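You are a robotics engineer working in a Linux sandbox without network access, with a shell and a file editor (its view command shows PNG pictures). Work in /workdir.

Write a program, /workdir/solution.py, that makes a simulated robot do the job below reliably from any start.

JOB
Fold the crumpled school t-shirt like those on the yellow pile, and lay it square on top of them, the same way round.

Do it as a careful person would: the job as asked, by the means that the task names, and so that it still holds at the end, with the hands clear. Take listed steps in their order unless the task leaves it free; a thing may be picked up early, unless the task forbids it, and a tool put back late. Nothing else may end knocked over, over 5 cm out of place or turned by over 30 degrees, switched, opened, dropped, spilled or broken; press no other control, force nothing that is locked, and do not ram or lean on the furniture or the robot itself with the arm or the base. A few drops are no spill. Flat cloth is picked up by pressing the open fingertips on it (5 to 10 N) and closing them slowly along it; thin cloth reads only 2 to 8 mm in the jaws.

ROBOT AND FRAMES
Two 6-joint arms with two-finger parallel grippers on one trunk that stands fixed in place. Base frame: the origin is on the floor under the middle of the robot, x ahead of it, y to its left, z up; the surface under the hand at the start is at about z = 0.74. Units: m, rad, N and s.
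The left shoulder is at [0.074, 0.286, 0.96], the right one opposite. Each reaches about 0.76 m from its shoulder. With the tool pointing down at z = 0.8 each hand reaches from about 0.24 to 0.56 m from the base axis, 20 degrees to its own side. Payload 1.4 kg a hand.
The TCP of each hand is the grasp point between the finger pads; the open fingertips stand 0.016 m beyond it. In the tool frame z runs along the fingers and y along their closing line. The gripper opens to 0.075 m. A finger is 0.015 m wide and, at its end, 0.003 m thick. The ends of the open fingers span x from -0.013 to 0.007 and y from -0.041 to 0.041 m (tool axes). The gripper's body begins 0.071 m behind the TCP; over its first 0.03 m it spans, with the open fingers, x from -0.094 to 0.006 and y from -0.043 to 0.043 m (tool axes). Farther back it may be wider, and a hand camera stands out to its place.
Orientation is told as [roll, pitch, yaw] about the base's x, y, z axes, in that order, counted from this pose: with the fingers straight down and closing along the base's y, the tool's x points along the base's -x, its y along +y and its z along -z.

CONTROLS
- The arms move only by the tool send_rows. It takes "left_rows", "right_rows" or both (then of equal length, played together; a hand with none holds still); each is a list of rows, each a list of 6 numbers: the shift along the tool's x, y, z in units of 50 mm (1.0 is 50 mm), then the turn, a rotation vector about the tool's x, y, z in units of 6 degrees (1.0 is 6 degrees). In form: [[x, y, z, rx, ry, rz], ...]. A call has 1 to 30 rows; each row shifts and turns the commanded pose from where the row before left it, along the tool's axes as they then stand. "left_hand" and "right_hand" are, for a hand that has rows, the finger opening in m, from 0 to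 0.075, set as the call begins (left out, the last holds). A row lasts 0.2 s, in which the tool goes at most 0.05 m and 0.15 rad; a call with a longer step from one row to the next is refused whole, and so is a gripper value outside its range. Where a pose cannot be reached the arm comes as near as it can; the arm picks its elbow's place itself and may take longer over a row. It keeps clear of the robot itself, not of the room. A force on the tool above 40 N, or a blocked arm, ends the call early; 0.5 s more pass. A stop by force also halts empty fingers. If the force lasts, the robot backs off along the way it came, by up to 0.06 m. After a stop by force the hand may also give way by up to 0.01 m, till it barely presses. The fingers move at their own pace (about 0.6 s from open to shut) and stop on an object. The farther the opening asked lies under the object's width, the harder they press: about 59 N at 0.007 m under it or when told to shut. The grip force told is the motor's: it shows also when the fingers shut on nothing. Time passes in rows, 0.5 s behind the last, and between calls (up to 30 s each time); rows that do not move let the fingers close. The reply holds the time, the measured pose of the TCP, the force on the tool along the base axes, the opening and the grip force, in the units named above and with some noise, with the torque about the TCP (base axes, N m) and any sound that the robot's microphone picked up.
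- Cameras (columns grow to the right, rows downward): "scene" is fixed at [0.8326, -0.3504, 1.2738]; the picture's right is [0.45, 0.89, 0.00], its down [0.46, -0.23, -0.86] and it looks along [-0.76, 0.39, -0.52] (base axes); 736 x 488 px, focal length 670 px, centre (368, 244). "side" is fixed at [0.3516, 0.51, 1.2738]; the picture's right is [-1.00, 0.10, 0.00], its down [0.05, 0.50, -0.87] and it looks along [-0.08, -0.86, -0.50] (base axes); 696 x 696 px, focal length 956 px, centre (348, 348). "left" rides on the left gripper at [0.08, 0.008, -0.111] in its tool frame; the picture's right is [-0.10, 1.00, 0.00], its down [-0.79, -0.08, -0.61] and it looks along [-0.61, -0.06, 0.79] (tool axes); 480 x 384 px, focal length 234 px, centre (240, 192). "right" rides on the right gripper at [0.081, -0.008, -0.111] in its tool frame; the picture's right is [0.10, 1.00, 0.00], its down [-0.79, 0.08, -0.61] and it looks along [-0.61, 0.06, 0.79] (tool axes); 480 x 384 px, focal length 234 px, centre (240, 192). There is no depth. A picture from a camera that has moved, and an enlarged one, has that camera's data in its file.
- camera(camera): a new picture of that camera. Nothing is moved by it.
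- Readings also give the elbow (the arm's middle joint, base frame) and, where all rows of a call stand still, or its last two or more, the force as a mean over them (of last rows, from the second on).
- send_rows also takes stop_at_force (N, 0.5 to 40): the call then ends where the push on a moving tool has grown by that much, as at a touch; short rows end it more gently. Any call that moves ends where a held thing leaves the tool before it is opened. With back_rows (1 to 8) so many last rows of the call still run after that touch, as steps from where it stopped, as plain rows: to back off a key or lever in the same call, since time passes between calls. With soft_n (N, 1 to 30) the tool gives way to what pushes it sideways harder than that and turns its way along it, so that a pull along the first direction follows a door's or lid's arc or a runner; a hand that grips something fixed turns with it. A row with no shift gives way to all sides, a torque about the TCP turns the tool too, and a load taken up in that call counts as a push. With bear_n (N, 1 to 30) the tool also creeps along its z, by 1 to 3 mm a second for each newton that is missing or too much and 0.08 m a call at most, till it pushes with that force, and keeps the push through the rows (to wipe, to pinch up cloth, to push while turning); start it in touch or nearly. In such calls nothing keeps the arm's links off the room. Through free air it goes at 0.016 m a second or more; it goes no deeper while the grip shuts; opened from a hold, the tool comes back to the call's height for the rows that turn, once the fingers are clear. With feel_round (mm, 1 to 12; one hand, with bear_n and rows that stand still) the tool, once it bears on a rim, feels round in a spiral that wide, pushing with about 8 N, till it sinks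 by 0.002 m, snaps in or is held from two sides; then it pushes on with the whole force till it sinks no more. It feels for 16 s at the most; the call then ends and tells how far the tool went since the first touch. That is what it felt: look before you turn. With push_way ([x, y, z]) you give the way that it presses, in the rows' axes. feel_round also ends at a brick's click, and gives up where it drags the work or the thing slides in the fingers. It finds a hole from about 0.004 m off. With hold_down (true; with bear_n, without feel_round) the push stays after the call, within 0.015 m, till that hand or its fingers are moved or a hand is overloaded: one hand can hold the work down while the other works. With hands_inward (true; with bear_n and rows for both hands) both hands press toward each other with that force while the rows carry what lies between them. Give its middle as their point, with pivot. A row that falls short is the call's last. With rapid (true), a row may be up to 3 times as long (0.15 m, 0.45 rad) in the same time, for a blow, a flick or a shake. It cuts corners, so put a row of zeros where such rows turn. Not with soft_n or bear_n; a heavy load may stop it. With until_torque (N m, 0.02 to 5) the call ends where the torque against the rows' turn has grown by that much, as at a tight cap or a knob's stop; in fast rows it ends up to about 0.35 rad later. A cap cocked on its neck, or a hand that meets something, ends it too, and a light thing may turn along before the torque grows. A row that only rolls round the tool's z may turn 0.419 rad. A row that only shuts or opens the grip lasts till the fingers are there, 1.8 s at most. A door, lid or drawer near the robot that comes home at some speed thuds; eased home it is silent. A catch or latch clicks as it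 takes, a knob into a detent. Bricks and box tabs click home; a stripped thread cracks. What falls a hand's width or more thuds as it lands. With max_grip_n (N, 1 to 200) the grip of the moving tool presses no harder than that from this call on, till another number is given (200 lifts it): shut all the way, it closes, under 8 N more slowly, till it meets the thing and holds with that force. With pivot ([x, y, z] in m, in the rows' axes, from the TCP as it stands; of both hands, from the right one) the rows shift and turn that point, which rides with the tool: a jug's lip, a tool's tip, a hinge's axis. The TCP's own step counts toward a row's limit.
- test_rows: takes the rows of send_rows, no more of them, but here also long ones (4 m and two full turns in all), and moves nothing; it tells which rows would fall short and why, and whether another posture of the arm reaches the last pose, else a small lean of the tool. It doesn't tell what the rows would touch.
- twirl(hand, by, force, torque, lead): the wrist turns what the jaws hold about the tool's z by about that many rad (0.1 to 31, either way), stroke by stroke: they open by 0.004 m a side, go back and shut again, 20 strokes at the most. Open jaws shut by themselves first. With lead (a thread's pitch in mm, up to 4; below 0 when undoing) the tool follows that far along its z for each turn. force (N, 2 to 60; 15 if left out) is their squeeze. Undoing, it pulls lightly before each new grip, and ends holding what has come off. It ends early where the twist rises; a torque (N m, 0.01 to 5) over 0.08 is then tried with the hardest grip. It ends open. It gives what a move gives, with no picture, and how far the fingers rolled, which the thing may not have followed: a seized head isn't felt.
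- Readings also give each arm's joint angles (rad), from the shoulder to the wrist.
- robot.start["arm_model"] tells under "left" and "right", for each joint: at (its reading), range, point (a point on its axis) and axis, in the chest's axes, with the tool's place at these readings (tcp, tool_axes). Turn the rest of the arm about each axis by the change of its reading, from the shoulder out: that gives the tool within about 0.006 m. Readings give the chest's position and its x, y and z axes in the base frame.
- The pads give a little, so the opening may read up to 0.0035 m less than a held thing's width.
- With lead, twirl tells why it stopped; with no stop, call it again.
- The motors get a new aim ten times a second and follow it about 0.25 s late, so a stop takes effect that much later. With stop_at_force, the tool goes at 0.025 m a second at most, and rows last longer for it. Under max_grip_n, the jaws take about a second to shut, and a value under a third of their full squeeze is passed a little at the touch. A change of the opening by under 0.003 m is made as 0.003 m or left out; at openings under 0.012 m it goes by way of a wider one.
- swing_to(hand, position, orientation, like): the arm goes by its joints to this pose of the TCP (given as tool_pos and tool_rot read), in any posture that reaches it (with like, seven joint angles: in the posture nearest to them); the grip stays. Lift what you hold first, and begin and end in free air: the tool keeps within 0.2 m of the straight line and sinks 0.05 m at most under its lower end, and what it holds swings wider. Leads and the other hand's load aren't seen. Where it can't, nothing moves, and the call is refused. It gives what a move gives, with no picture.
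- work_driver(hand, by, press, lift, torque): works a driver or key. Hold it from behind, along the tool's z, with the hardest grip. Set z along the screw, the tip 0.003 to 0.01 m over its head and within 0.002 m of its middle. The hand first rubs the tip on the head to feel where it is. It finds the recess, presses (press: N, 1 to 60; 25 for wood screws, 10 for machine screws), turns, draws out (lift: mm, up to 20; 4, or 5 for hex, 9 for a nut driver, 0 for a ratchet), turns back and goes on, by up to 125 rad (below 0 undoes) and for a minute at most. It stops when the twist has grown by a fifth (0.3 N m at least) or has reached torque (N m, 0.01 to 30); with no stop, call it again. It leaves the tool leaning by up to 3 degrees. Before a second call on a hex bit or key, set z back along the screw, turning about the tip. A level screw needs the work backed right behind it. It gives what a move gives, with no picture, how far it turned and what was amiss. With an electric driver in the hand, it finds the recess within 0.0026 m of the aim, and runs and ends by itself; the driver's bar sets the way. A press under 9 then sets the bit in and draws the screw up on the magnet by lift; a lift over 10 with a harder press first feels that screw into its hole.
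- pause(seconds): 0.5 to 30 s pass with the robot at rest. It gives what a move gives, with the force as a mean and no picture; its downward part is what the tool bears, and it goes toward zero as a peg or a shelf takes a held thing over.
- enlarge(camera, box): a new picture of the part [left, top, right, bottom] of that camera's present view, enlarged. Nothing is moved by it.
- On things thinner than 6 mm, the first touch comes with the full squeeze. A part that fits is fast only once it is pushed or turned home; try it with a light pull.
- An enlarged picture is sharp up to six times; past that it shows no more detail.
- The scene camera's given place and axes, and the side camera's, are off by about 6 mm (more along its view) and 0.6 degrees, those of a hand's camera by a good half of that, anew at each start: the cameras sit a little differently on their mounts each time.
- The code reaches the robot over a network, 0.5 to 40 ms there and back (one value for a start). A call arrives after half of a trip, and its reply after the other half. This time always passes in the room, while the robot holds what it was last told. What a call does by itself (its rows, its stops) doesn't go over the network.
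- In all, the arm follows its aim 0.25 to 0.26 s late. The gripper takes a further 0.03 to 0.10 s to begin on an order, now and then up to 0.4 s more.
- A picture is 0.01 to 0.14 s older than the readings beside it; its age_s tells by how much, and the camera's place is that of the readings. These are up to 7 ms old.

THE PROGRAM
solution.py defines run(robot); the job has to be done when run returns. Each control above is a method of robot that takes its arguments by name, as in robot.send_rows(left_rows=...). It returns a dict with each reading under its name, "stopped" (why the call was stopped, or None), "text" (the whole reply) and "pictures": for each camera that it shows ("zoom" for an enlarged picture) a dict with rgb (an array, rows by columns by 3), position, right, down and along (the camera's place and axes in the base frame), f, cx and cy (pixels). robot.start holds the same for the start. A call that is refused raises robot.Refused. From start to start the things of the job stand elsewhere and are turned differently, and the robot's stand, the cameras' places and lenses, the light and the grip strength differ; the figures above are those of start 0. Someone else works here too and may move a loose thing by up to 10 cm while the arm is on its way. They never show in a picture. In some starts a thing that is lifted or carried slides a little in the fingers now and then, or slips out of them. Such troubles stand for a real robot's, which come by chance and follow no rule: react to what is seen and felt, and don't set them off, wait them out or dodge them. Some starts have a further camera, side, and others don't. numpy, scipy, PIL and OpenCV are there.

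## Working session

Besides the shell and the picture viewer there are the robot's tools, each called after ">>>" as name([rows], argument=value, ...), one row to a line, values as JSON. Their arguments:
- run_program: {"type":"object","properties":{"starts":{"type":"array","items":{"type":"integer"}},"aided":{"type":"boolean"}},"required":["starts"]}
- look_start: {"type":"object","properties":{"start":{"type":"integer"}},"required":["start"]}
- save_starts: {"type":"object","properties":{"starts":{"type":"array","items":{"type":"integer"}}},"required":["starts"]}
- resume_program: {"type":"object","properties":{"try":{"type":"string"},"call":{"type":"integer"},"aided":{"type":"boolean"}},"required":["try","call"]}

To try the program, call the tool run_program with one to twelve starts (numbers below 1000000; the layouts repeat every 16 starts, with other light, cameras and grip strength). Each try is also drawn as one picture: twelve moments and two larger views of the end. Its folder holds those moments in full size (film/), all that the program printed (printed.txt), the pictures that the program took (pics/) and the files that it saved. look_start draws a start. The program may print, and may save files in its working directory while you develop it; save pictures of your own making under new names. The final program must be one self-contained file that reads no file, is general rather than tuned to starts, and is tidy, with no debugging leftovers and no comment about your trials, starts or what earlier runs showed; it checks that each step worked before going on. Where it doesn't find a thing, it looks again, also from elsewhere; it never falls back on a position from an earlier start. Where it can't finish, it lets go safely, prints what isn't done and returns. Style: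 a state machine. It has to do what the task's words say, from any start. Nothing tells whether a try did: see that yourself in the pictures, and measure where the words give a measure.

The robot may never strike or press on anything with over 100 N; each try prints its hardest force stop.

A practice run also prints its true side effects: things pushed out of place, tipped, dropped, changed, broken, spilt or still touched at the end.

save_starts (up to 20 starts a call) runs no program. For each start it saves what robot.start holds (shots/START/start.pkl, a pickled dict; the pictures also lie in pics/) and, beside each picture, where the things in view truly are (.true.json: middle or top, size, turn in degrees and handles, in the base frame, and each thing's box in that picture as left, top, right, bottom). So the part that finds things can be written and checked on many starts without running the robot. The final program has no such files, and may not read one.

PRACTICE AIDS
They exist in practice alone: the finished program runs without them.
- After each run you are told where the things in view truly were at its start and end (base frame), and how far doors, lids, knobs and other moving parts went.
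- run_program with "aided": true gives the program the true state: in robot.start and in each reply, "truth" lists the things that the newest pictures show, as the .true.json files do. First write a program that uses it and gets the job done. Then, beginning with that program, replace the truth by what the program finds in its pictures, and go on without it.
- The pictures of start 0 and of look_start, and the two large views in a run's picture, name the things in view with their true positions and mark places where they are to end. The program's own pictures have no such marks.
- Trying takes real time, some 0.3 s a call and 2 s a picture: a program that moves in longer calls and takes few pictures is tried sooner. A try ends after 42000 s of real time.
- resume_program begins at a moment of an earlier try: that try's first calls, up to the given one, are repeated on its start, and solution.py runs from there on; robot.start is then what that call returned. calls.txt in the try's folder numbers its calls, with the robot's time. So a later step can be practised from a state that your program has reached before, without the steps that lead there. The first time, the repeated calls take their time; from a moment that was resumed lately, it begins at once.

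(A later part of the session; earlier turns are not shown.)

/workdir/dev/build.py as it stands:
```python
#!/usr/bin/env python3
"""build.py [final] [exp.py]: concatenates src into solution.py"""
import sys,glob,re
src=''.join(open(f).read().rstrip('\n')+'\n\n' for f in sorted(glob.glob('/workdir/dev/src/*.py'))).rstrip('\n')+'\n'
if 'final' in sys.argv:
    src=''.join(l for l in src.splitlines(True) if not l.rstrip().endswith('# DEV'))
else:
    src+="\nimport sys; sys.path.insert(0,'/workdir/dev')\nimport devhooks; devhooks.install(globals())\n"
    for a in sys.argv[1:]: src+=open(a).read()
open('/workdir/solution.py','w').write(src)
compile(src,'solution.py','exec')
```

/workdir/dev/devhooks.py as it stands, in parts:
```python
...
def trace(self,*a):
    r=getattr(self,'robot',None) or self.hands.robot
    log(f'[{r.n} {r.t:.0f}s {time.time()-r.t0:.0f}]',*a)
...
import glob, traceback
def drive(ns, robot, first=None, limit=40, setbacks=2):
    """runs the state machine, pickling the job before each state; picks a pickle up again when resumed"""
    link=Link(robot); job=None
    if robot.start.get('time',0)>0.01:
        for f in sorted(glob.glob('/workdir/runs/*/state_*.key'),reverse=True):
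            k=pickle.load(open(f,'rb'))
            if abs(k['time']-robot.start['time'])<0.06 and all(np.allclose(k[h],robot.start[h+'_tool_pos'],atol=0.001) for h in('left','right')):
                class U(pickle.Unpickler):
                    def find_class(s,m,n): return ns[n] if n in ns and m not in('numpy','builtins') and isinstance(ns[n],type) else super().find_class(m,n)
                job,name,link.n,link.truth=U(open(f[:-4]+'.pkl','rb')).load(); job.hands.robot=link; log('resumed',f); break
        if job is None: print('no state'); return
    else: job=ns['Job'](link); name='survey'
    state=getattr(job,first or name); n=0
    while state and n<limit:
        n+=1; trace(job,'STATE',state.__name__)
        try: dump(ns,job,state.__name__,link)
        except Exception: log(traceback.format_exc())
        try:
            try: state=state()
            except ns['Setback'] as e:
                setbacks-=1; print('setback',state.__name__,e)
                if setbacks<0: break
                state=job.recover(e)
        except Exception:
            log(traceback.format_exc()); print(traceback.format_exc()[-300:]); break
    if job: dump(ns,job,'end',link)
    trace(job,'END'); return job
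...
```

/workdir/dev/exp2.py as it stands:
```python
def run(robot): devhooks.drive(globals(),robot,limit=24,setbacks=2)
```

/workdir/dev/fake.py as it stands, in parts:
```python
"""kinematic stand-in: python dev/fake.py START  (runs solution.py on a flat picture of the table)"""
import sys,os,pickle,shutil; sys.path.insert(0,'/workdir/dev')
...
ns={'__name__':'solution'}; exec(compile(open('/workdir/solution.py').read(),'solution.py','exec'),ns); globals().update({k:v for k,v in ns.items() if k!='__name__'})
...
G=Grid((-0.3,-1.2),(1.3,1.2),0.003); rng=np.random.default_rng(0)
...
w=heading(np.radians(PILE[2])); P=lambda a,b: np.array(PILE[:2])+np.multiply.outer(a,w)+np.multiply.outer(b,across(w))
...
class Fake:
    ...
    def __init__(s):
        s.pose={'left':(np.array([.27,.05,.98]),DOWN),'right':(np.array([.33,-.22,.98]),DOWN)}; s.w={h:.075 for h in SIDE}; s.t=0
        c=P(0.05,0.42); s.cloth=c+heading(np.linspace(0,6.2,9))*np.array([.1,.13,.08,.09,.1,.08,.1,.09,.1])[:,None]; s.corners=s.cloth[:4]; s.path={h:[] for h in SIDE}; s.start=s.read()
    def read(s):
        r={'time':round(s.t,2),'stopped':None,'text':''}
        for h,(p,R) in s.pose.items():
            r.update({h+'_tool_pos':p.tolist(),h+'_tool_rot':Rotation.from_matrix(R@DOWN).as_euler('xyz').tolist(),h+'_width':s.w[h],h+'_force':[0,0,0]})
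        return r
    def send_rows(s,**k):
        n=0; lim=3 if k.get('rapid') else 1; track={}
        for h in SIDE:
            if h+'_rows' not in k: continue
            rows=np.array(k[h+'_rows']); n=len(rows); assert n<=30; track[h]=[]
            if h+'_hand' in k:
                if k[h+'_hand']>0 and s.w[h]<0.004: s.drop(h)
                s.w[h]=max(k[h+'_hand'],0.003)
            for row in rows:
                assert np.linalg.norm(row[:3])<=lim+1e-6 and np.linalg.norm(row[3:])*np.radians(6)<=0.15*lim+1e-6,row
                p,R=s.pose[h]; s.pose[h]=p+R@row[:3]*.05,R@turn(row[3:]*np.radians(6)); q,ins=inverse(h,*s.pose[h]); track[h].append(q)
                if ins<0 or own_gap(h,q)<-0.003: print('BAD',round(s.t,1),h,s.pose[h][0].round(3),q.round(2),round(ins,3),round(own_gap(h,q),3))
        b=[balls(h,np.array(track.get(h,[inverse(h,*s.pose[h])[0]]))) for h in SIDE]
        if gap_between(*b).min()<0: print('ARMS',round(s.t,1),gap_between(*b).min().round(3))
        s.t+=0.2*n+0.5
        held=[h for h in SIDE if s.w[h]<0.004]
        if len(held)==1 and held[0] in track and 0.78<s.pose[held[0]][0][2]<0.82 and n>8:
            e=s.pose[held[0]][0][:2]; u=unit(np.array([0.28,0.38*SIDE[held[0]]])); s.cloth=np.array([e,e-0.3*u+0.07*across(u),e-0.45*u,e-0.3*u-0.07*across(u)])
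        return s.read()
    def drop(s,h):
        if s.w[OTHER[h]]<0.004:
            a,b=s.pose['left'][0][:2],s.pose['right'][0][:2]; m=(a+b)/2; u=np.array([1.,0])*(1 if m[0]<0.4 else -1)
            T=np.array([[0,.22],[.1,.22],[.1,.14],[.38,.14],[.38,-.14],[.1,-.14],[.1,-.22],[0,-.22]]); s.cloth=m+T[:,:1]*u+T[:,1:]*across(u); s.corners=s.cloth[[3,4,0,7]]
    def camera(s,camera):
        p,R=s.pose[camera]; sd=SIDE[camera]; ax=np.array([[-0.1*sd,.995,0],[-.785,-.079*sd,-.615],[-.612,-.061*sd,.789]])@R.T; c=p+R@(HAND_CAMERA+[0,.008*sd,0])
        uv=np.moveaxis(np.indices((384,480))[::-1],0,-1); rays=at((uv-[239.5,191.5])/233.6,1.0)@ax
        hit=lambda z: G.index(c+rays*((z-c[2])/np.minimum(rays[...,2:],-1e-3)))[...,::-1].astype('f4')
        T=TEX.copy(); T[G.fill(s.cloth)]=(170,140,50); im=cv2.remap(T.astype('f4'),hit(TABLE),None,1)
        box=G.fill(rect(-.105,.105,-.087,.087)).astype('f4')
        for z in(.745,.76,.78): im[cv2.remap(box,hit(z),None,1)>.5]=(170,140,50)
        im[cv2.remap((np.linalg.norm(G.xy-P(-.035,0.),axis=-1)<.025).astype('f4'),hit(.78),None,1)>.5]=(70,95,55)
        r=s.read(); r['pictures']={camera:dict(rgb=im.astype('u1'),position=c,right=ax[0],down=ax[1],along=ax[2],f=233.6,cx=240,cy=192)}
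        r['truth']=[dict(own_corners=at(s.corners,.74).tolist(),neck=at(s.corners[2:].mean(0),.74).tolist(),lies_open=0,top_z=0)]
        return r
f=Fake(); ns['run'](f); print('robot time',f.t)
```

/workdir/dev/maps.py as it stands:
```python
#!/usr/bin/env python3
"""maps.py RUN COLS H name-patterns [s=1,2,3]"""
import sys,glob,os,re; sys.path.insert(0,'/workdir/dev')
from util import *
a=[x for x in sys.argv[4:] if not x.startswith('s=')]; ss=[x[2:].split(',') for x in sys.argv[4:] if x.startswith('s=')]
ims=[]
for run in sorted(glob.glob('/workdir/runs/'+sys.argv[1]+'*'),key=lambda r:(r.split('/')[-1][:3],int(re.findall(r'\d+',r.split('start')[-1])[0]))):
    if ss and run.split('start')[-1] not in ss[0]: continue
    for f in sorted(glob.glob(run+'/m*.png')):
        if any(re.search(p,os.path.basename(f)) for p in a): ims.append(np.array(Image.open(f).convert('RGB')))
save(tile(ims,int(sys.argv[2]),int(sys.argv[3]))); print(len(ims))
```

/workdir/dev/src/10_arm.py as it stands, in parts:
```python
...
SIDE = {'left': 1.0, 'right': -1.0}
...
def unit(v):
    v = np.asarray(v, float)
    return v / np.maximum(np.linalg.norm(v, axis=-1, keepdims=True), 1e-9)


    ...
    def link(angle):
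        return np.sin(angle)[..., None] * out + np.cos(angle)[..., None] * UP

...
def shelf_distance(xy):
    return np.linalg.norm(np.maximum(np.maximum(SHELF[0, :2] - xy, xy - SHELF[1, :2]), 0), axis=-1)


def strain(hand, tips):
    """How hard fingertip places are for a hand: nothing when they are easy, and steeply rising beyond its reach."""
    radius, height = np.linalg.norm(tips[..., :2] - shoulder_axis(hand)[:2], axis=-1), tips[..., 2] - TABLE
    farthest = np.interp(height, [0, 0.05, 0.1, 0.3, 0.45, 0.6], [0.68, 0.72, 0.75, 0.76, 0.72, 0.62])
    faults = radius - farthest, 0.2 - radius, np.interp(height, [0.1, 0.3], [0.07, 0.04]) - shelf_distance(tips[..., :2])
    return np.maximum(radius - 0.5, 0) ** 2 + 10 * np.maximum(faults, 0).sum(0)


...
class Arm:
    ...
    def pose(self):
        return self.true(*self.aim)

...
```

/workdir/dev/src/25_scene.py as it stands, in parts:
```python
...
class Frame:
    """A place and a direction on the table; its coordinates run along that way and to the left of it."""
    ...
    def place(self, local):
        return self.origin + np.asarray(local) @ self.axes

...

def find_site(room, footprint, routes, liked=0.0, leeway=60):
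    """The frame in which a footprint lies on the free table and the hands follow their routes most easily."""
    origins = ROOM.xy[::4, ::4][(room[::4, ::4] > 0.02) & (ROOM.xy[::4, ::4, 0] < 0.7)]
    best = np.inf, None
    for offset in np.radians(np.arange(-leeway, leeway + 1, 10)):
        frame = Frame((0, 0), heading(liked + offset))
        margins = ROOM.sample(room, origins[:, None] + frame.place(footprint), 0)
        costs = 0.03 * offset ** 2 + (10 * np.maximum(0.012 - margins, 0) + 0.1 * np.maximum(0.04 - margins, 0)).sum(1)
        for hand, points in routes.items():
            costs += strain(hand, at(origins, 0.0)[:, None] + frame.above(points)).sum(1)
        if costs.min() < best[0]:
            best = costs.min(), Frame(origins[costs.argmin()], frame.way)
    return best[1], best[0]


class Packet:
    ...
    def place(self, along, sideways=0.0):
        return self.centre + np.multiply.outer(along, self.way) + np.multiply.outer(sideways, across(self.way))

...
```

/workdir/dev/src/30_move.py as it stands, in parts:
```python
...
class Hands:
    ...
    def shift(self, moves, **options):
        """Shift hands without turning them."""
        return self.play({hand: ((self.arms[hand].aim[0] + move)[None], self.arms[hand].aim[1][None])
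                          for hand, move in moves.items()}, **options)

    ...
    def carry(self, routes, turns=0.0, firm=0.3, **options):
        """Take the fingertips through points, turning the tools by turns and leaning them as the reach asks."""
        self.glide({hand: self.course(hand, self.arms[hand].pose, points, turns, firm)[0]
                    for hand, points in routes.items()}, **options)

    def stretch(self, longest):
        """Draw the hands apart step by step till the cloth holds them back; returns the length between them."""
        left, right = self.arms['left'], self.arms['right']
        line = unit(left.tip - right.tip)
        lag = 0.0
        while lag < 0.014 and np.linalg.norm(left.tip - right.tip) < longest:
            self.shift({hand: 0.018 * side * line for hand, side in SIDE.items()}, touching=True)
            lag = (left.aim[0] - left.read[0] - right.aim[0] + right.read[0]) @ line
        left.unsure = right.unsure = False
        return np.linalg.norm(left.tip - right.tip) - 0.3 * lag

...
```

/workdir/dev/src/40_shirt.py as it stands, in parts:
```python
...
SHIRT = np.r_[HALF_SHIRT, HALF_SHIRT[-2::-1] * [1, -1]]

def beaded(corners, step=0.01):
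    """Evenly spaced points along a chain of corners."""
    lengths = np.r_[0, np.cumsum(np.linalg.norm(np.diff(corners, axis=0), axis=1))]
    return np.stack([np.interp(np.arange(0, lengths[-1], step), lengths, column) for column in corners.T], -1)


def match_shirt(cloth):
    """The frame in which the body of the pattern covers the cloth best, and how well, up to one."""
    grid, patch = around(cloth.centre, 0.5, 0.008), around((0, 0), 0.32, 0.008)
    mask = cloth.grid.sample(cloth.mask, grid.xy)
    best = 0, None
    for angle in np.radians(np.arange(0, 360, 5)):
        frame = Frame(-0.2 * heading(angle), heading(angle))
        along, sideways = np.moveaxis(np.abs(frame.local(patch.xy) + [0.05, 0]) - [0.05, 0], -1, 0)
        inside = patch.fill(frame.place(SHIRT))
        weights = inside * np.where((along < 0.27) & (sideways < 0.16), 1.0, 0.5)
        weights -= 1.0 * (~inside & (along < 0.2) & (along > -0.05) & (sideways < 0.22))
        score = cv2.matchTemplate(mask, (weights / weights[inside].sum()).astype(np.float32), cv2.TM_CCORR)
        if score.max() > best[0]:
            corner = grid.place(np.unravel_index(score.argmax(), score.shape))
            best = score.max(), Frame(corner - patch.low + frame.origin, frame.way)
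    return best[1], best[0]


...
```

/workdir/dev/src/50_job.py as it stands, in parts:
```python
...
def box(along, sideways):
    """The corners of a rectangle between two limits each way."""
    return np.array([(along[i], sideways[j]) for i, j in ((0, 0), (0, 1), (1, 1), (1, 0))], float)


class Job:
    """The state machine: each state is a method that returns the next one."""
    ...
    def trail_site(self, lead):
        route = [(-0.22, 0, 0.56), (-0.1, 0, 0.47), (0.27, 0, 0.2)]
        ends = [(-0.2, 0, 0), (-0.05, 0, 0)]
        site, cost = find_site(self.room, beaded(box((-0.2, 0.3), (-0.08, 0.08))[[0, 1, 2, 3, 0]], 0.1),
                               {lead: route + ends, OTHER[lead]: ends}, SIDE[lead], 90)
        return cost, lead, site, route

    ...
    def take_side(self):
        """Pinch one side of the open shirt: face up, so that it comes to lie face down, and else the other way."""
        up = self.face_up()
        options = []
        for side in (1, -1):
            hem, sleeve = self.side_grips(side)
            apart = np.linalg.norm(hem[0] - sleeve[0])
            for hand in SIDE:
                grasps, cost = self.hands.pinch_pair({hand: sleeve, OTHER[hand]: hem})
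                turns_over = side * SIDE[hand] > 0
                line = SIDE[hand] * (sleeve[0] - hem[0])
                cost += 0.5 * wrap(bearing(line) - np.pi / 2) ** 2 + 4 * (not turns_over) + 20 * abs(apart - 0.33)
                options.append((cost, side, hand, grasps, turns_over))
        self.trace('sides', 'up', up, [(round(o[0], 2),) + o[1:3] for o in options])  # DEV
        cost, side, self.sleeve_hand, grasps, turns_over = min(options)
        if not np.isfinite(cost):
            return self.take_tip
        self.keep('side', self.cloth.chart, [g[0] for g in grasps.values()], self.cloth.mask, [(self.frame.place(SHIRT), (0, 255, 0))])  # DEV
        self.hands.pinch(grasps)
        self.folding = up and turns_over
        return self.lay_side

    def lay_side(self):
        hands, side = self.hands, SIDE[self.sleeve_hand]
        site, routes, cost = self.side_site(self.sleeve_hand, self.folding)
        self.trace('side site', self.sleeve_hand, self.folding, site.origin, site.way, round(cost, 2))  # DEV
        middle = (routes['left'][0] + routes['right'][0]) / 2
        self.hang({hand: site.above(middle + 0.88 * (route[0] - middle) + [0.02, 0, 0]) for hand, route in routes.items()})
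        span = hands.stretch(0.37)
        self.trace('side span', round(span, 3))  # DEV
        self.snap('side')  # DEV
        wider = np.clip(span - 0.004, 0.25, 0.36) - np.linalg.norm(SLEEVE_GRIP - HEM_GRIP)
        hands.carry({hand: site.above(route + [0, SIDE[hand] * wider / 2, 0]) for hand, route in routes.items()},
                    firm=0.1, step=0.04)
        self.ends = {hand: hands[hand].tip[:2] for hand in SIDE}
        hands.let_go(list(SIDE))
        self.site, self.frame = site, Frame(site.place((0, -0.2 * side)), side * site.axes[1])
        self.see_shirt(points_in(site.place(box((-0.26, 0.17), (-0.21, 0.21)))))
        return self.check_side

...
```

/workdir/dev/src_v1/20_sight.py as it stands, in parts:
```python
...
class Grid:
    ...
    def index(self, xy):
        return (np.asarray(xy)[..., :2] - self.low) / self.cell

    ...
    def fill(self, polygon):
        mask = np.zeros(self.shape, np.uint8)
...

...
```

```bash
cd /workdir; python3 - <<'E'
s=open('dev/fake.py').read()
a=s.index("        held=[h for h in SIDE if s.w[h]<0.004]"); b=s.index("    def camera(")
s=s[:a]+"        return s.read()\n    def drop(s,h): pass\n"+s[b:]
s=s.replace("T[G.fill(s.cloth)]=(170,140,50);","T[G.fill(s.cloth)]=(170,140,50)\n        if s.badge is not None: T[np.linalg.norm(G.xy-s.badge,axis=-1)<0.022]=(70,95,55)\n       ")
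s=s.replace("s.path={h:[] for h in SIDE};","s.badge=None;")
s=s.replace("f=Fake();",'''f=Fake(); Job.snap=lambda *a:None
see=Job.see_shirt
def see_shirt(j,*a,**k):
    fr=sys._getframe(1); name=fr.f_code.co_name; L=fr.f_locals; f.badge=None
    if name=='trail': f.cloth=L['site'].place([(0.28,0),(0,0.07),(-0.17,0),(0,-0.07)])
    if name=='spread':
        if j.spreads==1: f.cloth=j.site.place([(0.22,0.26),(-0.1,0.1),(0.22,-0.26)])
        else: F=Frame(j.site.place((-0.15,0)),j.site.way); f.cloth=F.place(SHIRT); f.badge=F.place((0.28,0)) if S%2 else None
    if name=='lay_side':
        near=SIDE[j.sleeve_hand]; P=SHIRT*[1,near]; P[:,1]=np.maximum(P[:,1],-0.094 if j.folding else -0.18); f.cloth=j.frame.place(P*[1,near]); f.badge=None if j.folding else j.frame.place((0.28,0))
    if name=='fold_side': f.cloth=j.frame.place(box((0,0.405),(-0.092,0.092)))
    if name=='fold_hem': f.cloth=j.frame.place(box((0.19,0.405),(-0.092,0.092)))
    return see(j,*a,**k)
Job.see_shirt=see_shirt
''').replace("\n ns['run'](f)","\nns['run'](f)")
s=s.replace("s.w[h]=max(k[h+'_hand'],0.003)","s.w[h]=max(k[h+'_hand'],0.003)")
s=s.replace("""            r.update({h+'_tool_pos':p.tolist(),""","""            d=s.pose['left'][0]-s.pose['right'][0]
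            if max(s.w.values())<0.004 and p[2]>1.1 and np.linalg.norm(d)>s.span: p=p-SIDE[h]*unit(d)*(np.linalg.norm(d)-s.span)*0.4
            r.update({h+'_tool_pos':p.tolist(),""").replace("s.badge=None;","s.badge=None; s.span=0.47;")
s=s.replace("see=Job.see_shirt","""ls=Job.lay_side
def lay_side(j): f.span=0.33; return ls(j)
Job.lay_side=lay_side
see=Job.see_shirt""")
open('dev/fake.py','w').write(s)
E
tail -22 dev/fake.py | head -5; (time python3 dev/fake.py 0) 2>&1 | tail -20; grep -v '^   ' /tmp/fake_start0/log.txt | grep -v truth | cut -c1-200
```

```text
        im[cv2.remap((np.linalg.norm(G.xy-P(-.035,0.),axis=-1)<.025).astype('f4'),hit(.78),None,1)>.5]=(70,95,55)
        r=s.read(); r['pictures']={camera:dict(rgb=im.astype('u1'),position=c,right=ax[0],down=ax[1],along=ax[2],f=233.6,cx=240,cy=192)}
        r['truth']=[dict(own_corners=at(s.corners,.74).tolist(),neck=at(s.corners[2:].mean(0),.74).tolist(),lies_open=0,top_z=0)]
        return r
f=Fake(); Job.snap=lambda *a:None
BAD 109.4 right [ 0.222 -0.175  1.29 ] [ 0.03 -0.39  1.08  1.59  0.55  1.15] -0.058 0.076
BAD 110.1 right [ 0.222 -0.192  1.295] [-0.17 -0.33  0.98  1.74  0.69  0.98] -0.2 0.061
robot time 193.1

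real	0m16.056s
user	0m15.714s
sys	0m1.340s
[0 0s 0] STATE survey
[27 16s 6] pile [ 0.354 -0.465] [1.    0.017] 0.78 0.21319234528198214 0.17712544512609185 [ 0.319 -0.466]
[27 16s 6] STATE take_tip
[35 24s 7] STATE trail
[39 33s 7] trail right [ 0.396 -0.04 ] [ 0.54  -0.841] tip [-0.15  -0.003]
[45 40s 8] STATE trail
[49 48s 8] trail right [ 0.396 -0.04 ] [ 0.54  -0.841] tip [-0.15  -0.003]
[53 53s 8] STATE spread
[59 59s 8] spread 0.452 [ 0.468 -0.004] [1. 0.]
[65 68s 9] STATE take_stock
[65 68s 9] stock 0.617 [0.524 0.174] [ 0.423 -0.906] badge 0.0
[65 68s 9] travel conflict [ 0.037  0.018  0.007  0.007  0.    -0.005 -0.004  0.005  0.019  0.037  0.058  0.077  0.098  0.119  0.142  0.166]
[73 79s 9] STATE spread
[76 84s 9] spread 0.461 [ 0.468 -0.004] [1. 0.]
[82 94s 10] STATE take_stock
[82 94s 10] stock 0.969 [ 0.321 -0.008] [1. 0.] badge 0.0
[82 94s 10] STATE take_side
[82 94s 10] sides up False [(np.float64(2.76), 1, 'left'), (np.float64(inf), 1, 'right'), (np.float64(inf), -1, 'left'), (np.float64(2.62), -1, 'right')]
[82 94s 10] travel conflict [ 0.028 -0.    -0.022 -0.027 -0.044 -0.053 -0.043 -0.05  -0.044 -0.032 -0.03  -0.019 -0.016 -0.005  0.004  0.016]
[90 105s 10] STATE lay_side
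[90 105s 10] side site right False [ 0.504 -0.04 ] [1. 0.] 0.1
[93 111s 10] side span 0.314
[99 120s 11] STATE check_side
[99 120s 11] check [0.505 0.16 ] [-0.004 -1.   ] up True misses [ 3.  2.  3.  3.  3.  3.  3.  3.  3.  3.  3.  4. -1. -1. -1. -0. -0. -0. -1.  0. -0.  1. -0. -1. -2. -1. -0.  1. -3. -3. -3. -2.  2. -1.
[99 120s 11] STATE take_side
[99 120s 11] sides up True [(np.float64(inf), 1, 'left'), (np.float64(6.58), 1, 'right'), (np.float64(inf), -1, 'left'), (np.float64(0.15), -1, 'right')]
[105 126s 11] STATE lay_side
[105 126s 11] side site right True [ 0.504 -0.04 ] [1. 0.] 0.06
[108 130s 11] side span 0.31
[114 140s 12] STATE check_side
[114 140s 12] check [0.505 0.158] [-0.004 -1.   ] up False misses [-0. -0.  0.  0.  0.  1.  1.  1.  1.  1.  1.  3.  2. -1. -1. -1. -1. -2. -0. -0. -0.  0.  0.  1.  1. -1. -2. -3. -2. -2. -1. -3.  3.  
[114 140s 12] STATE fold_side
[114 140s 12] first fold at 0.09147415299487505 second 0.09165129213121681
[126 154s 12] STATE fold_hem
[126 154s 12] packet [ 0.503 -0.042] [-0.009  1.   ] 0.40053381375077457 0.18369795753173726 1.0012878505237102
[137 168s 13] STATE stack
[137 168s 13] packet [ 0.502 -0.138] [-0.044  0.999] 0.21330333518099867 0.18506494548298966 1.0025593408466515
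[143 172s 14] pile [ 0.354 -0.464] [1. 0.] 0.78 0.21250000000000002 0.17708333333333331 [ 0.319 -0.465]
[143 172s 15] stack right 0.98 -1.6144295580947547
[152 188s 15] STATE check_stack
[158 193s 15] END
```

```bash
cd /workdir; python3 - <<'E'
def sub(path,old,new):
    s=open(path).read(); assert s.count(old)==1,(path,old[:50],s.count(old)); open(path,'w').write(s.replace(old,new))
sub('dev/src/10_arm.py',"radius - farthest, 0.2 - radius, np.interp(height, [0.1, 0.3], [0.07, 0.04]) - shelf_distance(tips[..., :2])","""(radius - farthest, np.interp(height, [0.3, 0.5], [0.18, 0.225]) - radius,
              np.interp(height, [0.1, 0.3], [0.065, 0.035]) - shelf_distance(tips[..., :2]))""")
sub('dev/src/50_job.py',"+ [0.02, 0, 0])","+ [0.07, 0, 0])")
sub('dev/src/50_job.py',"self.trace('sides', 'up', up, [(round(o[0], 2),)","self.trace('sides', 'up', up, [(round(float(o[0]), 2),)")
E
python3 dev/build.py dev/exp2.py; for s in 0 3 5 9 12 4; do echo == $s; python3 dev/fake.py $s 2>&1 | tail -8; grep -E 'trail [lr]|spread 0|side site|stack [lr]|SETB|Error' /tmp/fake_start$s/log.txt | grep -v truth | cut -c1-150; done
```

```text
== 0
BAD 127.9 left [0.263 0.112 1.292] [-0.66  0.01  0.57  1.6  -0.13 -0.08] -0.062 0.015
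robot time 195.39999999999998
[39 33s 11] trail right [ 0.396 -0.04 ] [ 0.54  -0.841] tip [-0.15  -0.003]
[49 48s 11] trail right [ 0.396 -0.04 ] [ 0.54  -0.841] tip [-0.15  -0.003]
[59 59s 12] spread 0.454 [0.468 0.056] [ 0.985 -0.174]
[77 84s 14] spread 0.462 [ 0.468 -0.064] [0.985 0.174]
[89 102s 15] side site left False [ 0.516 -0.004] [0.985 0.174] 0.12
[104 124s 16] side site left True [ 0.516 -0.004] [0.985 0.174] 0.07
[142 172s 21] stack right 5.04 1.404990047855435
== 3
robot time 192.29999999999998
[43 36s 9] trail right [ 0.348 -0.16 ] [ 0.54  -0.841] tip [-0.149 -0.001]
[57 54s 9] trail right [ 0.348 -0.16 ] [ 0.54  -0.841] tip [-0.149 -0.001]
[67 66s 10] spread 0.458 [ 0.432 -0.244] [1. 0.]
[86 97s 11] spread 0.466 [ 0.432 -0.244] [1. 0.]
[101 115s 12] side site left True [ 0.516 -0.184] [0.985 0.174] 0.12
[141 170s 16] stack right 4.68 1.413716694115407
== 5
robot time 188.89999999999995
[39 34s 8] trail right [ 0.432 -0.076] [ 0.54  -0.841] tip [-0.149 -0.002]
[49 52s 8] trail right [ 0.432 -0.076] [ 0.54  -0.841] tip [-0.149 -0.002]
[59 63s 9] spread 0.458 [ 0.432 -0.244] [1. 0.]
[78 95s 10] spread 0.466 [ 0.432 -0.244] [1. 0.]
[93 113s 12] side site left True [ 0.516 -0.136] [0.985 0.174] 0.1
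[133 167s 17] stack right 4.74 1.448623279155294
== 9
numpy/linalg/_linalg.py:2431: RuntimeWarning: invalid value encountered in det
  r = _umath_linalg.det(a, signature=signature)
~~^^^^^^^^^^^^^^^^^^^^^^^^
    raise LinAlgError("SVD did not converge")
numpy.linalg.LinAlgError: SVD did not converge

robot time 141.40000000000003
[43 38s 10] trail left [0.324 0.248] [0.386 0.923] tip [-0.15 -0.  ]
[57 58s 11] trail left [0.324 0.248] [0.386 0.923] tip [-0.15 -0.  ]
[67 71s 11] spread 0.454 [ 0.468 -0.076] [0.985 0.174]
[87 98s 12] spread 0.458 [ 0.468 -0.076] [0.985 0.174]
[99 115s 13] side site left True [ 0.528 -0.028] [0.985 0.174] 0.09
    raise LinAlgError("SVD did not converge")
numpy.linalg.LinAlgError: SVD did not converge
== 12
robot time 203.09999999999994
[43 38s 8] trail left [0.348 0.164] [0.54  0.841] tip [-0.151  0.001]
[57 57s 9] trail left [0.348 0.164] [0.54  0.841] tip [-0.151  0.001]
[67 68s 9] spread 0.459 [0.468 0.128] [ 0.985 -0.174]
[87 97s 10] spread 0.464 [0.468 0.128] [ 0.985 -0.174]
[102 116s 11] side site right False [0.516 0.128] [ 0.985 -0.174] 0.15
[117 137s 12] side site right True [0.516 0.128] [ 0.985 -0.174] 0.09
[155 183s 16] stack right 2.81 -0.6195918844579866
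== 4
robot time 325.3999999999996
[43 39s 8] trail left [0.3   0.356] [0.22  0.976] tip [-0.148 -0.001]
[57 59s 9] trail left [0.3   0.356] [0.22  0.976] tip [-0.148 -0.001]
[68 71s 9] spread 0.462 [0.384 0.32 ] [0.985 0.174]
[90 104s 12] trail left [0.3   0.356] [0.22  0.976] tip [-0.148 -0.001]
[104 124s 13] trail left [0.3   0.356] [0.22  0.976] tip [-0.148 -0.001]
[115 137s 13] spread 0.462 [0.384 0.32 ] [0.985 0.174]
[137 169s 15] trail left [0.3   0.356] [0.22  0.976] tip [-0.148 -0.001]
[151 190s 16] trail left [0.3   0.356] [0.22  0.976] tip [-0.148 -0.001]
[162 202s 16] spread 0.462 [0.384 0.32 ] [0.985 0.174]
[184 234s 19] trail left [0.3   0.356] [0.22  0.976] tip [-0.148 -0.001]
[198 255s 20] trail left [0.3   0.356] [0.22  0.976] tip [-0.148 -0.001]
[209 267s 20] spread 0.462 [0.384 0.32 ] [0.985 0.174]
[231 300s 22] trail left [0.3   0.356] [0.22  0.976] tip [-0.148 -0.001]
[245 320s 23] trail left [0.3   0.356] [0.22  0.976] tip [-0.148 -0.001]
```

```bash
cd /workdir; python3 - <<'E'
def sub(path,old,new):
    s=open(path).read(); assert s.count(old)==1,(path,old[:50],s.count(old)); open(path,'w').write(s.replace(old,new))
sub('dev/src/30_move.py',"self.shift({hand: 0.018 * side * line for hand, side in SIDE.items()}, touching=True)","self.carry({hand: self.arms[hand].pose[0] + 0.018 * side * line for hand, side in SIDE.items()}, touching=True)")
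sub('dev/src/25_scene.py',"""    best = np.inf, None
    for offset""","""    footprint, best = beaded(np.r_[footprint, footprint[:1]], 0.05), (np.inf, None)
    footprint = np.r_[footprint, (footprint[::3] + footprint.mean(0)) / 2]
    for offset""")
sub('dev/src/25_scene.py',"(10 * np.maximum(0.012 - margins, 0) + 0.1 * np.maximum(0.04 - margins, 0)).sum(1)","(4 * np.maximum(0.008 - margins, 0) + 0.03 * np.maximum(0.04 - margins, 0)).sum(1)")
s=open('dev/src/40_shirt.py').read(); a=s.index("def beaded"); b=s.index("def match_shirt"); bead=s[a:b]
open('dev/src/40_shirt.py','w').write(s[:a]+s[b:])
sub('dev/src/25_scene.py',"def find_site(",bead+"def find_site(")
sub('dev/src/50_job.py',"beaded(box((-0.2, 0.3), (-0.08, 0.08))[[0, 1, 2, 3, 0]], 0.1),\n                               {lead","box((-0.2, 0.3), (-0.08, 0.08)),\n                               {lead")
sub('dev/devhooks.py',"limit=40, setbacks=2):","limit=40, setbacks=2, minutes=999):")
sub('dev/devhooks.py',"while state and n<limit:","while state and n<limit and (time.time()-link.t0<60*minutes or state.__name__ in('check_side','fold_side','fold_hem','stack','check_stack')):")
E
echo "def run(robot): devhooks.drive(globals(),robot,limit=24,setbacks=2,minutes=55)" > dev/exp2.py
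python3 dev/build.py dev/exp2.py; for s in 0 9 ; do echo == $s; python3 dev/fake.py $s 2>&1 | tail -8; grep -E 'trail [lr]|spread 0|side site|stack [lr]|SETB|Error' /tmp/fake_start$s/log.txt | grep -v truth | cut -c1-150; done; grep -c . /tmp/fake_start0/log.txt; sed -n '/STATE spread/,/spread 0/p' /tmp/fake_start0/log.txt | cut -c1-200 | head
```

```text
== 0
robot time 197.39999999999998
[39 33s 10] trail right [ 0.396 -0.04 ] [ 0.54  -0.841] tip [-0.15  -0.003]
[49 48s 11] trail right [ 0.396 -0.04 ] [ 0.54  -0.841] tip [-0.15  -0.003]
[59 60s 11] spread 0.458 [0.468 0.056] [ 0.985 -0.174]
[77 85s 14] spread 0.464 [ 0.468 -0.064] [0.985 0.174]
[89 102s 15] side site left False [ 0.516 -0.004] [0.985 0.174] 0.12
[104 126s 16] side site left True [ 0.516 -0.004] [0.985 0.174] 0.07
[142 174s 20] stack right 5.04 1.404990047855435
== 9
robot time 178.8
[43 38s 9] trail left [0.348 0.224] [0.54  0.841] tip [-0.151  0.001]
[57 58s 10] trail left [0.348 0.224] [0.54  0.841] tip [-0.151  0.001]
[68 70s 10] spread 0.461 [0.432 0.248] [1. 0.]
[86 92s 12] spread 0.464 [0.432 0.236] [1. 0.]
[98 108s 13] side site right True [0.528 0.176] [ 0.94  -0.342] 0.12
[136 160s 16] stack right 1.48 -1.1693705988362006
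170
[53 53s 11] STATE spread
   54 55.9s dt2.9 real0 l n12 tip[0.275 0.042 1.226] lag[ 0. -0.  6.] F[0, 0, 0] w0.003 | r n12 tip[ 0.327 -0.253  1.22 ] lag[-0. -0.  0.] F[0, 0, 0] w0.003 [] 
   55 56.6s dt0.7 real0 l n1 tip[0.271 0.06  1.226] lag[0. 0. 0.] F[0, 0, 0] w0.003 | r n1 tip[ 0.33  -0.271  1.22 ] lag[-0. -0.  0.] F[0, 0, 0] w0.003 [] 
   56 57.3s dt0.7 real0 l n1 tip[0.268 0.078 1.227] lag[0. 0. 0.] F[0, 0, 0] w0.003 | r n1 tip[ 0.333 -0.289  1.219] lag[-0. -0.  0.] F[0, 0, 0] w0.003 [] 
   57 58.0s dt0.7 real0 l n1 tip[0.265 0.095 1.227] lag[0. 0. 0.] F[0, 0, 0] w0.003 | r n1 tip[ 0.336 -0.306  1.219] lag[-0. -0.  0.] F[0, 0, 0] w0.003 [] 
   58 58.7s dt0.7 real0 l n1 tip[0.262 0.113 1.227] lag[0. 0. 0.] F[0, 0, 0] w0.003 | r n1 tip[ 0.339 -0.324  1.219] lag[-0. -0.  0.] F[0, 0, 0] w0.003 [] 
   59 59.6s dt0.9 real0 l n2 tip[0.26  0.123 1.228] lag[ 1. -8. -0.] F[0, 0, 0] w0.003 | r n2 tip[ 0.341 -0.334  1.218] lag[-1.  8.  0.] F[0, 0, 0] w0.003 [] 
[59 60s 11] spread 0.458 [0.468 0.056] [ 0.985 -0.174]
[74 79s 13] STATE spread
   75 83.0s dt3.7 real0 l n16 tip[0.263 0.109 1.226] lag[-0.  0.  6.] F[0, 0, 0] w0.003 | r n16 tip[ 0.338 -0.32   1.226] lag[-0.  0.  6.] F[0, 0, 0] w0.003 [] 
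```

```bash
cd /workdir; python3 - <<'E'
def sub(path,old,new):
    s=open(path).read(); assert s.count(old)==1,(path,old[:50],s.count(old)); open(path,'w').write(s.replace(old,new))
sub('dev/src/50_job.py',"""min(np.linalg.norm(hands['left'].tip - hands['right'].tip), 0.3) if self.spreads == 0 else \\
            min(""","min(")
E
python3 dev/build.py dev/exp2.py; python3 dev/fake.py 5 | tail -3
```

```text
robot time 194.79999999999995
```

>>> run_program(starts=[0,2,5,9], aided=true)

```text
start 0: the program ran to its end; ended at 221 s after 134 calls; force stops 0; side effects: sh tee is still touched; picture: runs/010_start0/film.png
truly, at the start (base frame, m): yellow school t-shirt middle [0.441, -0.003, 0.77], its own corners (two of the hem, then the upper outer ends) [[0.405, 0.003, 0.741], [0.405, 0.061, 0.742], [0.392, 0.022, 0.763], [0.475, 0.002, 0.741]], the middle of its top edge [0.464, 0.065, 0.743], 21% lying open; folded school t-shirt middle [0.355, -0.465, 0.771], turned -89.0 degrees; folded school t-shirt middle [0.365, -0.461, 0.75], turned -91.0 degrees
truly, at the end (base frame, m): yellow school t-shirt middle [0.541, -0.048, 0.751], its own corners (two of the hem, then the upper outer ends) [[0.607, -0.192, 0.752], [0.504, -0.218, 0.741], [0.461, 0.032, 0.741], [0.48, 0.072, 0.75]], the middle of its top edge [0.598, 0.122, 0.742], 41% lying open; folded school t-shirt middle [0.365, -0.461, 0.75], turned -91.0 degrees; folded school t-shirt middle [0.355, -0.465, 0.771], turned -89.0 degrees

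start 2: the program ran to its end; ended at 180 s after 115 calls; force stops 0; side effects: sh tee is still touched; picture: runs/010_start2/film.png
truly, at the start (base frame, m): yellow school t-shirt middle [0.399, -0.026, 0.77], its own corners (two of the hem, then the upper outer ends) [[0.363, -0.026, 0.741], [0.353, 0.032, 0.742], [0.347, -0.009, 0.763], [0.432, -0.014, 0.741]], the middle of its top edge [0.411, 0.046, 0.743], 21% lying open; folded school t-shirt middle [0.305, -0.415, 0.771], turned -89.0 degrees; folded school t-shirt middle [0.315, -0.411, 0.75], turned -91.0 degrees
truly, at the end (base frame, m): yellow school t-shirt middle [0.527, -0.04, 0.75], its own corners (two of the hem, then the upper outer ends) [[0.456, 0.125, 0.741], [0.55, 0.208, 0.742], [0.494, -0.144, 0.755], [0.428, -0.19, 0.749]], the middle of its top edge [0.549, -0.146, 0.756], 45% lying open; folded school t-shirt middle [0.315, -0.411, 0.75], turned -91.0 degrees; folded school t-shirt middle [0.305, -0.415, 0.771], turned -89.0 degrees
  return _methods._mean(a, axis=axis, dtype=dtype,
  ret = ret.dtype.type(ret / rcount)
  r = _umath_linalg.det(a, signature=signature)
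~~^^^^^^^^^^^^^^^^^^^^^^^^
    raise LinAlgError("SVD did not converge")
numpy.linalg.LinAlgError: SVD did not converge

start 5: the program ran to its end; ended at 216 s after 149 calls; force stops 2, the hardest at 43 N; side effects: none; picture: runs/010_start5/film.png
truly, at the start (base frame, m): yellow school t-shirt middle [0.5, -0.33, 0.77], its own corners (two of the hem, then the upper outer ends) [[0.464, -0.323, 0.741], [0.465, -0.264, 0.742], [0.452, -0.303, 0.763], [0.533, -0.325, 0.741]], the middle of its top edge [0.524, -0.262, 0.743], 21% lying open; folded school t-shirt middle [0.405, -0.665, 0.771], turned -89.0 degrees; folded school t-shirt middle [0.415, -0.66, 0.75], turned -91.0 degrees
truly, at the end (base frame, m): yellow school t-shirt middle [0.582, -0.145, 0.747], its own corners (two of the hem, then the upper outer ends) [[0.352, -0.036, 0.743], [0.426, -0.309, 0.742], [0.722, -0.326, 0.755], [0.651, 0.101, 0.747]], the middle of its top edge [0.606, -0.131, 0.746], 71% lying open; small wash basket middle [0.76, 0.26, 0.777], turned -84.0 degrees
setback take_side the fingers shut on nothing
setback spread a move was stopped: stopped in row 1 (right hand): the force on the tool passed its limit at 43 N (the readings are from after the stop); the commanded pose is now the measured one
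le "solution.py", line 663, in send
    raise Setback('a move was stopped: %s' % reply['stopped'])
<run_path>.Setback: a move was stopped: stopped in row 1 (right hand): the force on the tool passed its limit at 40 N (the readings are from after the stop); the commanded pose is now the measured one

start 9: the program ran to its end; ended at 233 s after 155 calls; force stops 0; side effects: sh tee is still touched; picture: runs/010_start9/film.png
truly, at the start (base frame, m): yellow school t-shirt middle [0.317, 0.301, 0.77], its own corners (two of the hem, then the upper outer ends) [[0.285, 0.318, 0.741], [0.304, 0.374, 0.742], [0.279, 0.34, 0.763], [0.351, 0.296, 0.741]], the middle of its top edge [0.361, 0.359, 0.743], 21% lying open; folded school t-shirt middle [0.305, -0.115, 0.771], turned -89.0 degrees; folded school t-shirt middle [0.315, -0.111, 0.75], turned -91.0 degrees
truly, at the end (base frame, m): yellow school t-shirt middle [0.566, 0.157, 0.748], its own corners (two of the hem, then the upper outer ends) [[0.497, 0.345, 0.741], [0.709, 0.328, 0.744], [0.558, 0.014, 0.752], [0.397, 0.142, 0.744]], the middle of its top edge [0.503, -0.002, 0.744], 64% lying open; folded school t-shirt middle [0.315, -0.111, 0.75], turned -91.0 degrees; folded school t-shirt middle [0.305, -0.115, 0.771], turned -89.0 degrees
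```

```bash
cd /workdir; for s in 0 2 5 9; do echo == $s; grep -v '^   ' runs/010_start$s/log.txt | grep -vE 'truth|STATE|conflict' | cut -c1-170 | head -30; done; python3 dev/maps.py 010 8 230 trail stock side laid packet
```

```text
== 0
[27 23s 80] pile [ 0.351 -0.466] [1. 0.] 0.777 0.20833333333333334 0.175 [ 0.319 -0.465]
[43 48s 457] trail left [0.396 0.02 ] [0.54  0.841] tip [0.108 0.001]
[57 73s 908] trail left [0.396 0.02 ] [0.54  0.841] tip [-0.036  0.034]
[68 91s 1239] spread 0.464 [ 0.468 -0.064] [0.985 0.174]
[74 101s 1400] stock 0.544 [ 0.59  -0.194] [0.643 0.766] badge 0.0
[88 125s 1855] spread 0.367 [0.468 0.044] [ 0.985 -0.174]
[94 140s 2101] stock 0.701 [0.588 0.218] [ 0.342 -0.94 ] badge 0.0
[94 140s 2101] sides up False [(inf, 1, 'left'), (inf, 1, 'right'), (inf, -1, 'left'), (0.5, -1, 'right')]
[100 157s 2294] side site right False [ 0.516 -0.004] [ 0.985 -0.174] 0.12
[104 163s 2377] side span 0.38
[112 174s 2502] check [0.628 0.185] [-0.106 -0.994] up False misses [ -1.  -1.   3.   1.  -2.  -3.  -7.   7.  17.  26.  32.  34.  15.  -5. -15. -26. -36. -49. -65. -81. -
[112 174s 2502] stock 0.777 [ 0.53  -0.205] [0. 1.] badge 15.16
[112 174s 2503] sides up True [(1.99, 1, 'left'), (inf, 1, 'right'), (7.85, -1, 'left'), (inf, -1, 'right')]
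[118 191s 2751] side site left True [ 0.516 -0.004] [0.985 0.174] 0.07
[120 195s 2814] side span 0.291
[128 207s 3060] check [ 0.662 -0.26 ] [-0.085  0.996] up False misses [ 73.  54.  36.  19.  13.  22.  22.  22.  22.  24.  26.  33.  16.  -0.  -7.   2.   2.  -3.  -9. -14.
[128 207s 3060] sides up False [(1.27, 1, 'left'), (inf, 1, 'right'), (5.88, -1, 'left'), (inf, -1, 'right')]
[134 221s 3331] END
== 2
[27 24s 82] pile [ 0.299 -0.417] [1. 0.] 0.78 0.2104166666666667 0.175 [ 0.267 -0.417]
[41 47s 441] trail right [ 0.408 -0.064] [ 0.54  -0.841] tip [0.073 0.003]
[53 69s 801] trail right [ 0.408 -0.064] [ 0.54  -0.841] tip [0.004 0.054]
[64 86s 1171] spread 0.451 [0.468 0.056] [ 0.985 -0.174]
[70 95s 1325] stock 0.814 [0.4   0.047] [ 0.985 -0.174] badge 0.0
[70 95s 1325] sides up False [(7.58, 1, 'left'), (inf, 1, 'right'), (inf, -1, 'left'), (4.21, -1, 'right')]
[78 113s 1521] side site right False [ 0.516 -0.004] [ 0.985 -0.174] 0.12
[82 121s 1687] side span 0.365
[91 132s 1867] check [0.624 0.222] [-0.117 -0.993] up True misses [  1.  -0.   2.   4.   3.   1.   3.   2.   1.   2.   3.  10.   4.  -1.   1.  -2.  -2.  -2.  -2.  -3.  -3
[91 132s 1867] sides up True [(inf, 1, 'left'), (6.71, 1, 'right'), (inf, -1, 'left'), (0.43, -1, 'right')]
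[97 149s 2176] side site right True [ 0.516 -0.004] [ 0.985 -0.174] 0.07
[101 155s 2293] side span 0.38
[109 167s 2442] check [0.57  0.188] [ 0.26  -0.966] up False misses [ 19.   8.  -4. -14.  -8.  10.  11.  12.  13.  14.  12.  18.   9.   6.   4.  -0.  -5.  -7.  -9. -10. -
[109 167s 2442] first fold at nan second nan
Traceback (most recent call last):
  File "/workdir/dev/devhooks.py", line 75, in drive
  File "solution.py", line 1278, in fold_side
  File "solution.py", line 1260, in fold
  File "solution.py", line 717, in carry
  File "solution.py", line 694, in glide
  File "solution.py", line 683, in play
  File "scipy/spatial/transform/_rotation.pyx", line 1159, in scipy.spatial.transform._rotation.Rotation.from_matrix
numpy.linalg.LinAlgError: SVD did not converge

[115 180s 2631] END
== 5
[27 23s 78] pile [ 0.397 -0.668] [ 1.    -0.017] 0.78 0.20629566858777043 0.1779667965530891 [ 0.366 -0.668]
[41 46s 428] trail right [ 0.42  -0.076] [ 0.54  -0.841] tip [ 0.089 -0.021]
[53 67s 803] trail right [ 0.42  -0.076] [ 0.54  -0.841] tip [-0.01  -0.037]
[64 84s 1183] spread 0.465 [ 0.432 -0.244] [1. 0.]
[70 94s 1332] stock 0.773 [ 0.341 -0.257] [1. 0.] badge 0.0
[70 94s 1333] sides up False [(4.49, 1, 'left'), (8.66, 1, 'right'), (inf, -1, 'left'), (inf, -1, 'right')]
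[76 106s 1484] SETBACK the fingers shut on nothing
[101 140s 1927] trail right [ 0.42  -0.076] [ 0.54  -0.841] tip [-0.068  0.035]
[113 160s 2228] trail right [ 0.42  -0.076] [ 0.54  -0.841] tip [ 0.001 -0.02 ]
[124 173s 2454] spread 0.46 [ 0.432 -0.244] [1. 0.]
[135 192s 2607] stock 0.521 [ 0.372 -0.322] [1. 0.] badge 0.0
[146 208s 2805] spread 0.414 [ 0.468 -0.16 ] [0.985 0.174]
[148 214s 2968] SETBACK a move was stopped: stopped in row 1 (right hand): the force on the tool passed its limit at 43 N (the readings are from after the stop); the comm
Traceback (most recent call last):
  File "/workdir/dev/devhooks.py", line 75, in drive
  File "solution.py", line 1138, in spread
  File "solution.py", line 767, in let_go
  File "solution.py", line 703, in stay
  File "solution.py", line 663, in send
<run_path>.Setback: a move was stopped: stopped in row 1 (right hand): the force on the tool passed its limit at 43 N (the readings are from after the stop); the commande

During handling of the above exception, another exception occurred:

Traceback (most recent call last):
  File "/workdir/dev/devhooks.py", line 79, in drive
  File "solution.py", line 1348, in recover
  File "solution.py", line 767, in let_go
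  File "solution.py", line 703, in stay
  File "solution.py", line 663, in send
<run_path>.Setback: a move was stopped: stopped in row 1 (right hand): the force on the tool passed its limit at 40 N (the readings are from after the stop); the commande
== 9
[27 25s 83] pile [ 0.301 -0.112] [1. 0.] 0.75 0.22083333333333335 0.18125000000000002 [ 0.269 -0.109]
[41 47s 431] trail left [0.36  0.224] [0.386 0.923] tip [0.024 0.051]
[53 66s 767] trail left [0.36  0.224] [0.386 0.923] tip [ 0.065 -0.003]
[65 80s 1129] spread 0.428 [0.468 0.2  ] [ 0.985 -0.174]
[74 92s 1297] stock 0.619 [0.597 0.403] [-0. -1.] badge 22.28
[86 112s 1654] spread 0.523 [0.432 0.212] [1. 0.]
[95 125s 1801] stock 0.805 [0.346 0.234] [1. 0.] badge 24.96
[95 125s 1801] sides up False [(inf, 1, 'left'), (inf, 1, 'right'), (9.06, -1, 'left'), (6.11, -1, 'right')]
[101 138s 1999] side site right False [0.528 0.176] [ 0.94  -0.342] 0.19
[105 145s 2122] side span 0.377
[113 155s 2252] check [0.611 0.385] [ 0.11  -0.994] up False misses [ 31.  25.  19.  13.   9.   5.   9.   4.   2.  -3.   3.  21.  13.   4.  -2.  -5.  -7.  -3.  -5.  -3.  
[113 155s 2252] sides up False [(inf, 1, 'left'), (inf, 1, 'right'), (inf, -1, 'left'), (1.21, -1, 'right')]
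[119 169s 2425] side site right False [0.528 0.176] [ 0.94  -0.342] 0.19
[123 175s 2523] side span 0.382
[131 186s 2661] check [0.659 0.341] [-0.056 -0.998] up False misses [  5.   6.   5.   3.   1.   0.   1.  -1.  -2.  -3.  -2.   8.  -6.  -5.  -3.   1.   1.   2.   1.  -3.  
[131 186s 2661] sides up False [(inf, 1, 'left'), (inf, 1, 'right'), (inf, -1, 'left'), (0.52, -1, 'right')]
[137 199s 2869] side site right False [0.528 0.176] [ 0.94  -0.342] 0.19
[141 205s 3038] side span 0.381
[149 216s 3226] check [0.643 0.36 ] [-0.031 -1.   ] up False misses [ 12.   9.   6.   5.   3.   3.   2.   0.   1.   2.   6.   8.  -2.  -4.  -5.  -2.  -1.   7.   5.  -9. -
[149 216s 3226] sides up False [(inf, 1, 'left'), (inf, 1, 'right'), (inf, -1, 'left'), (1.44, -1, 'right')]
[155 233s 3487] END
35
```

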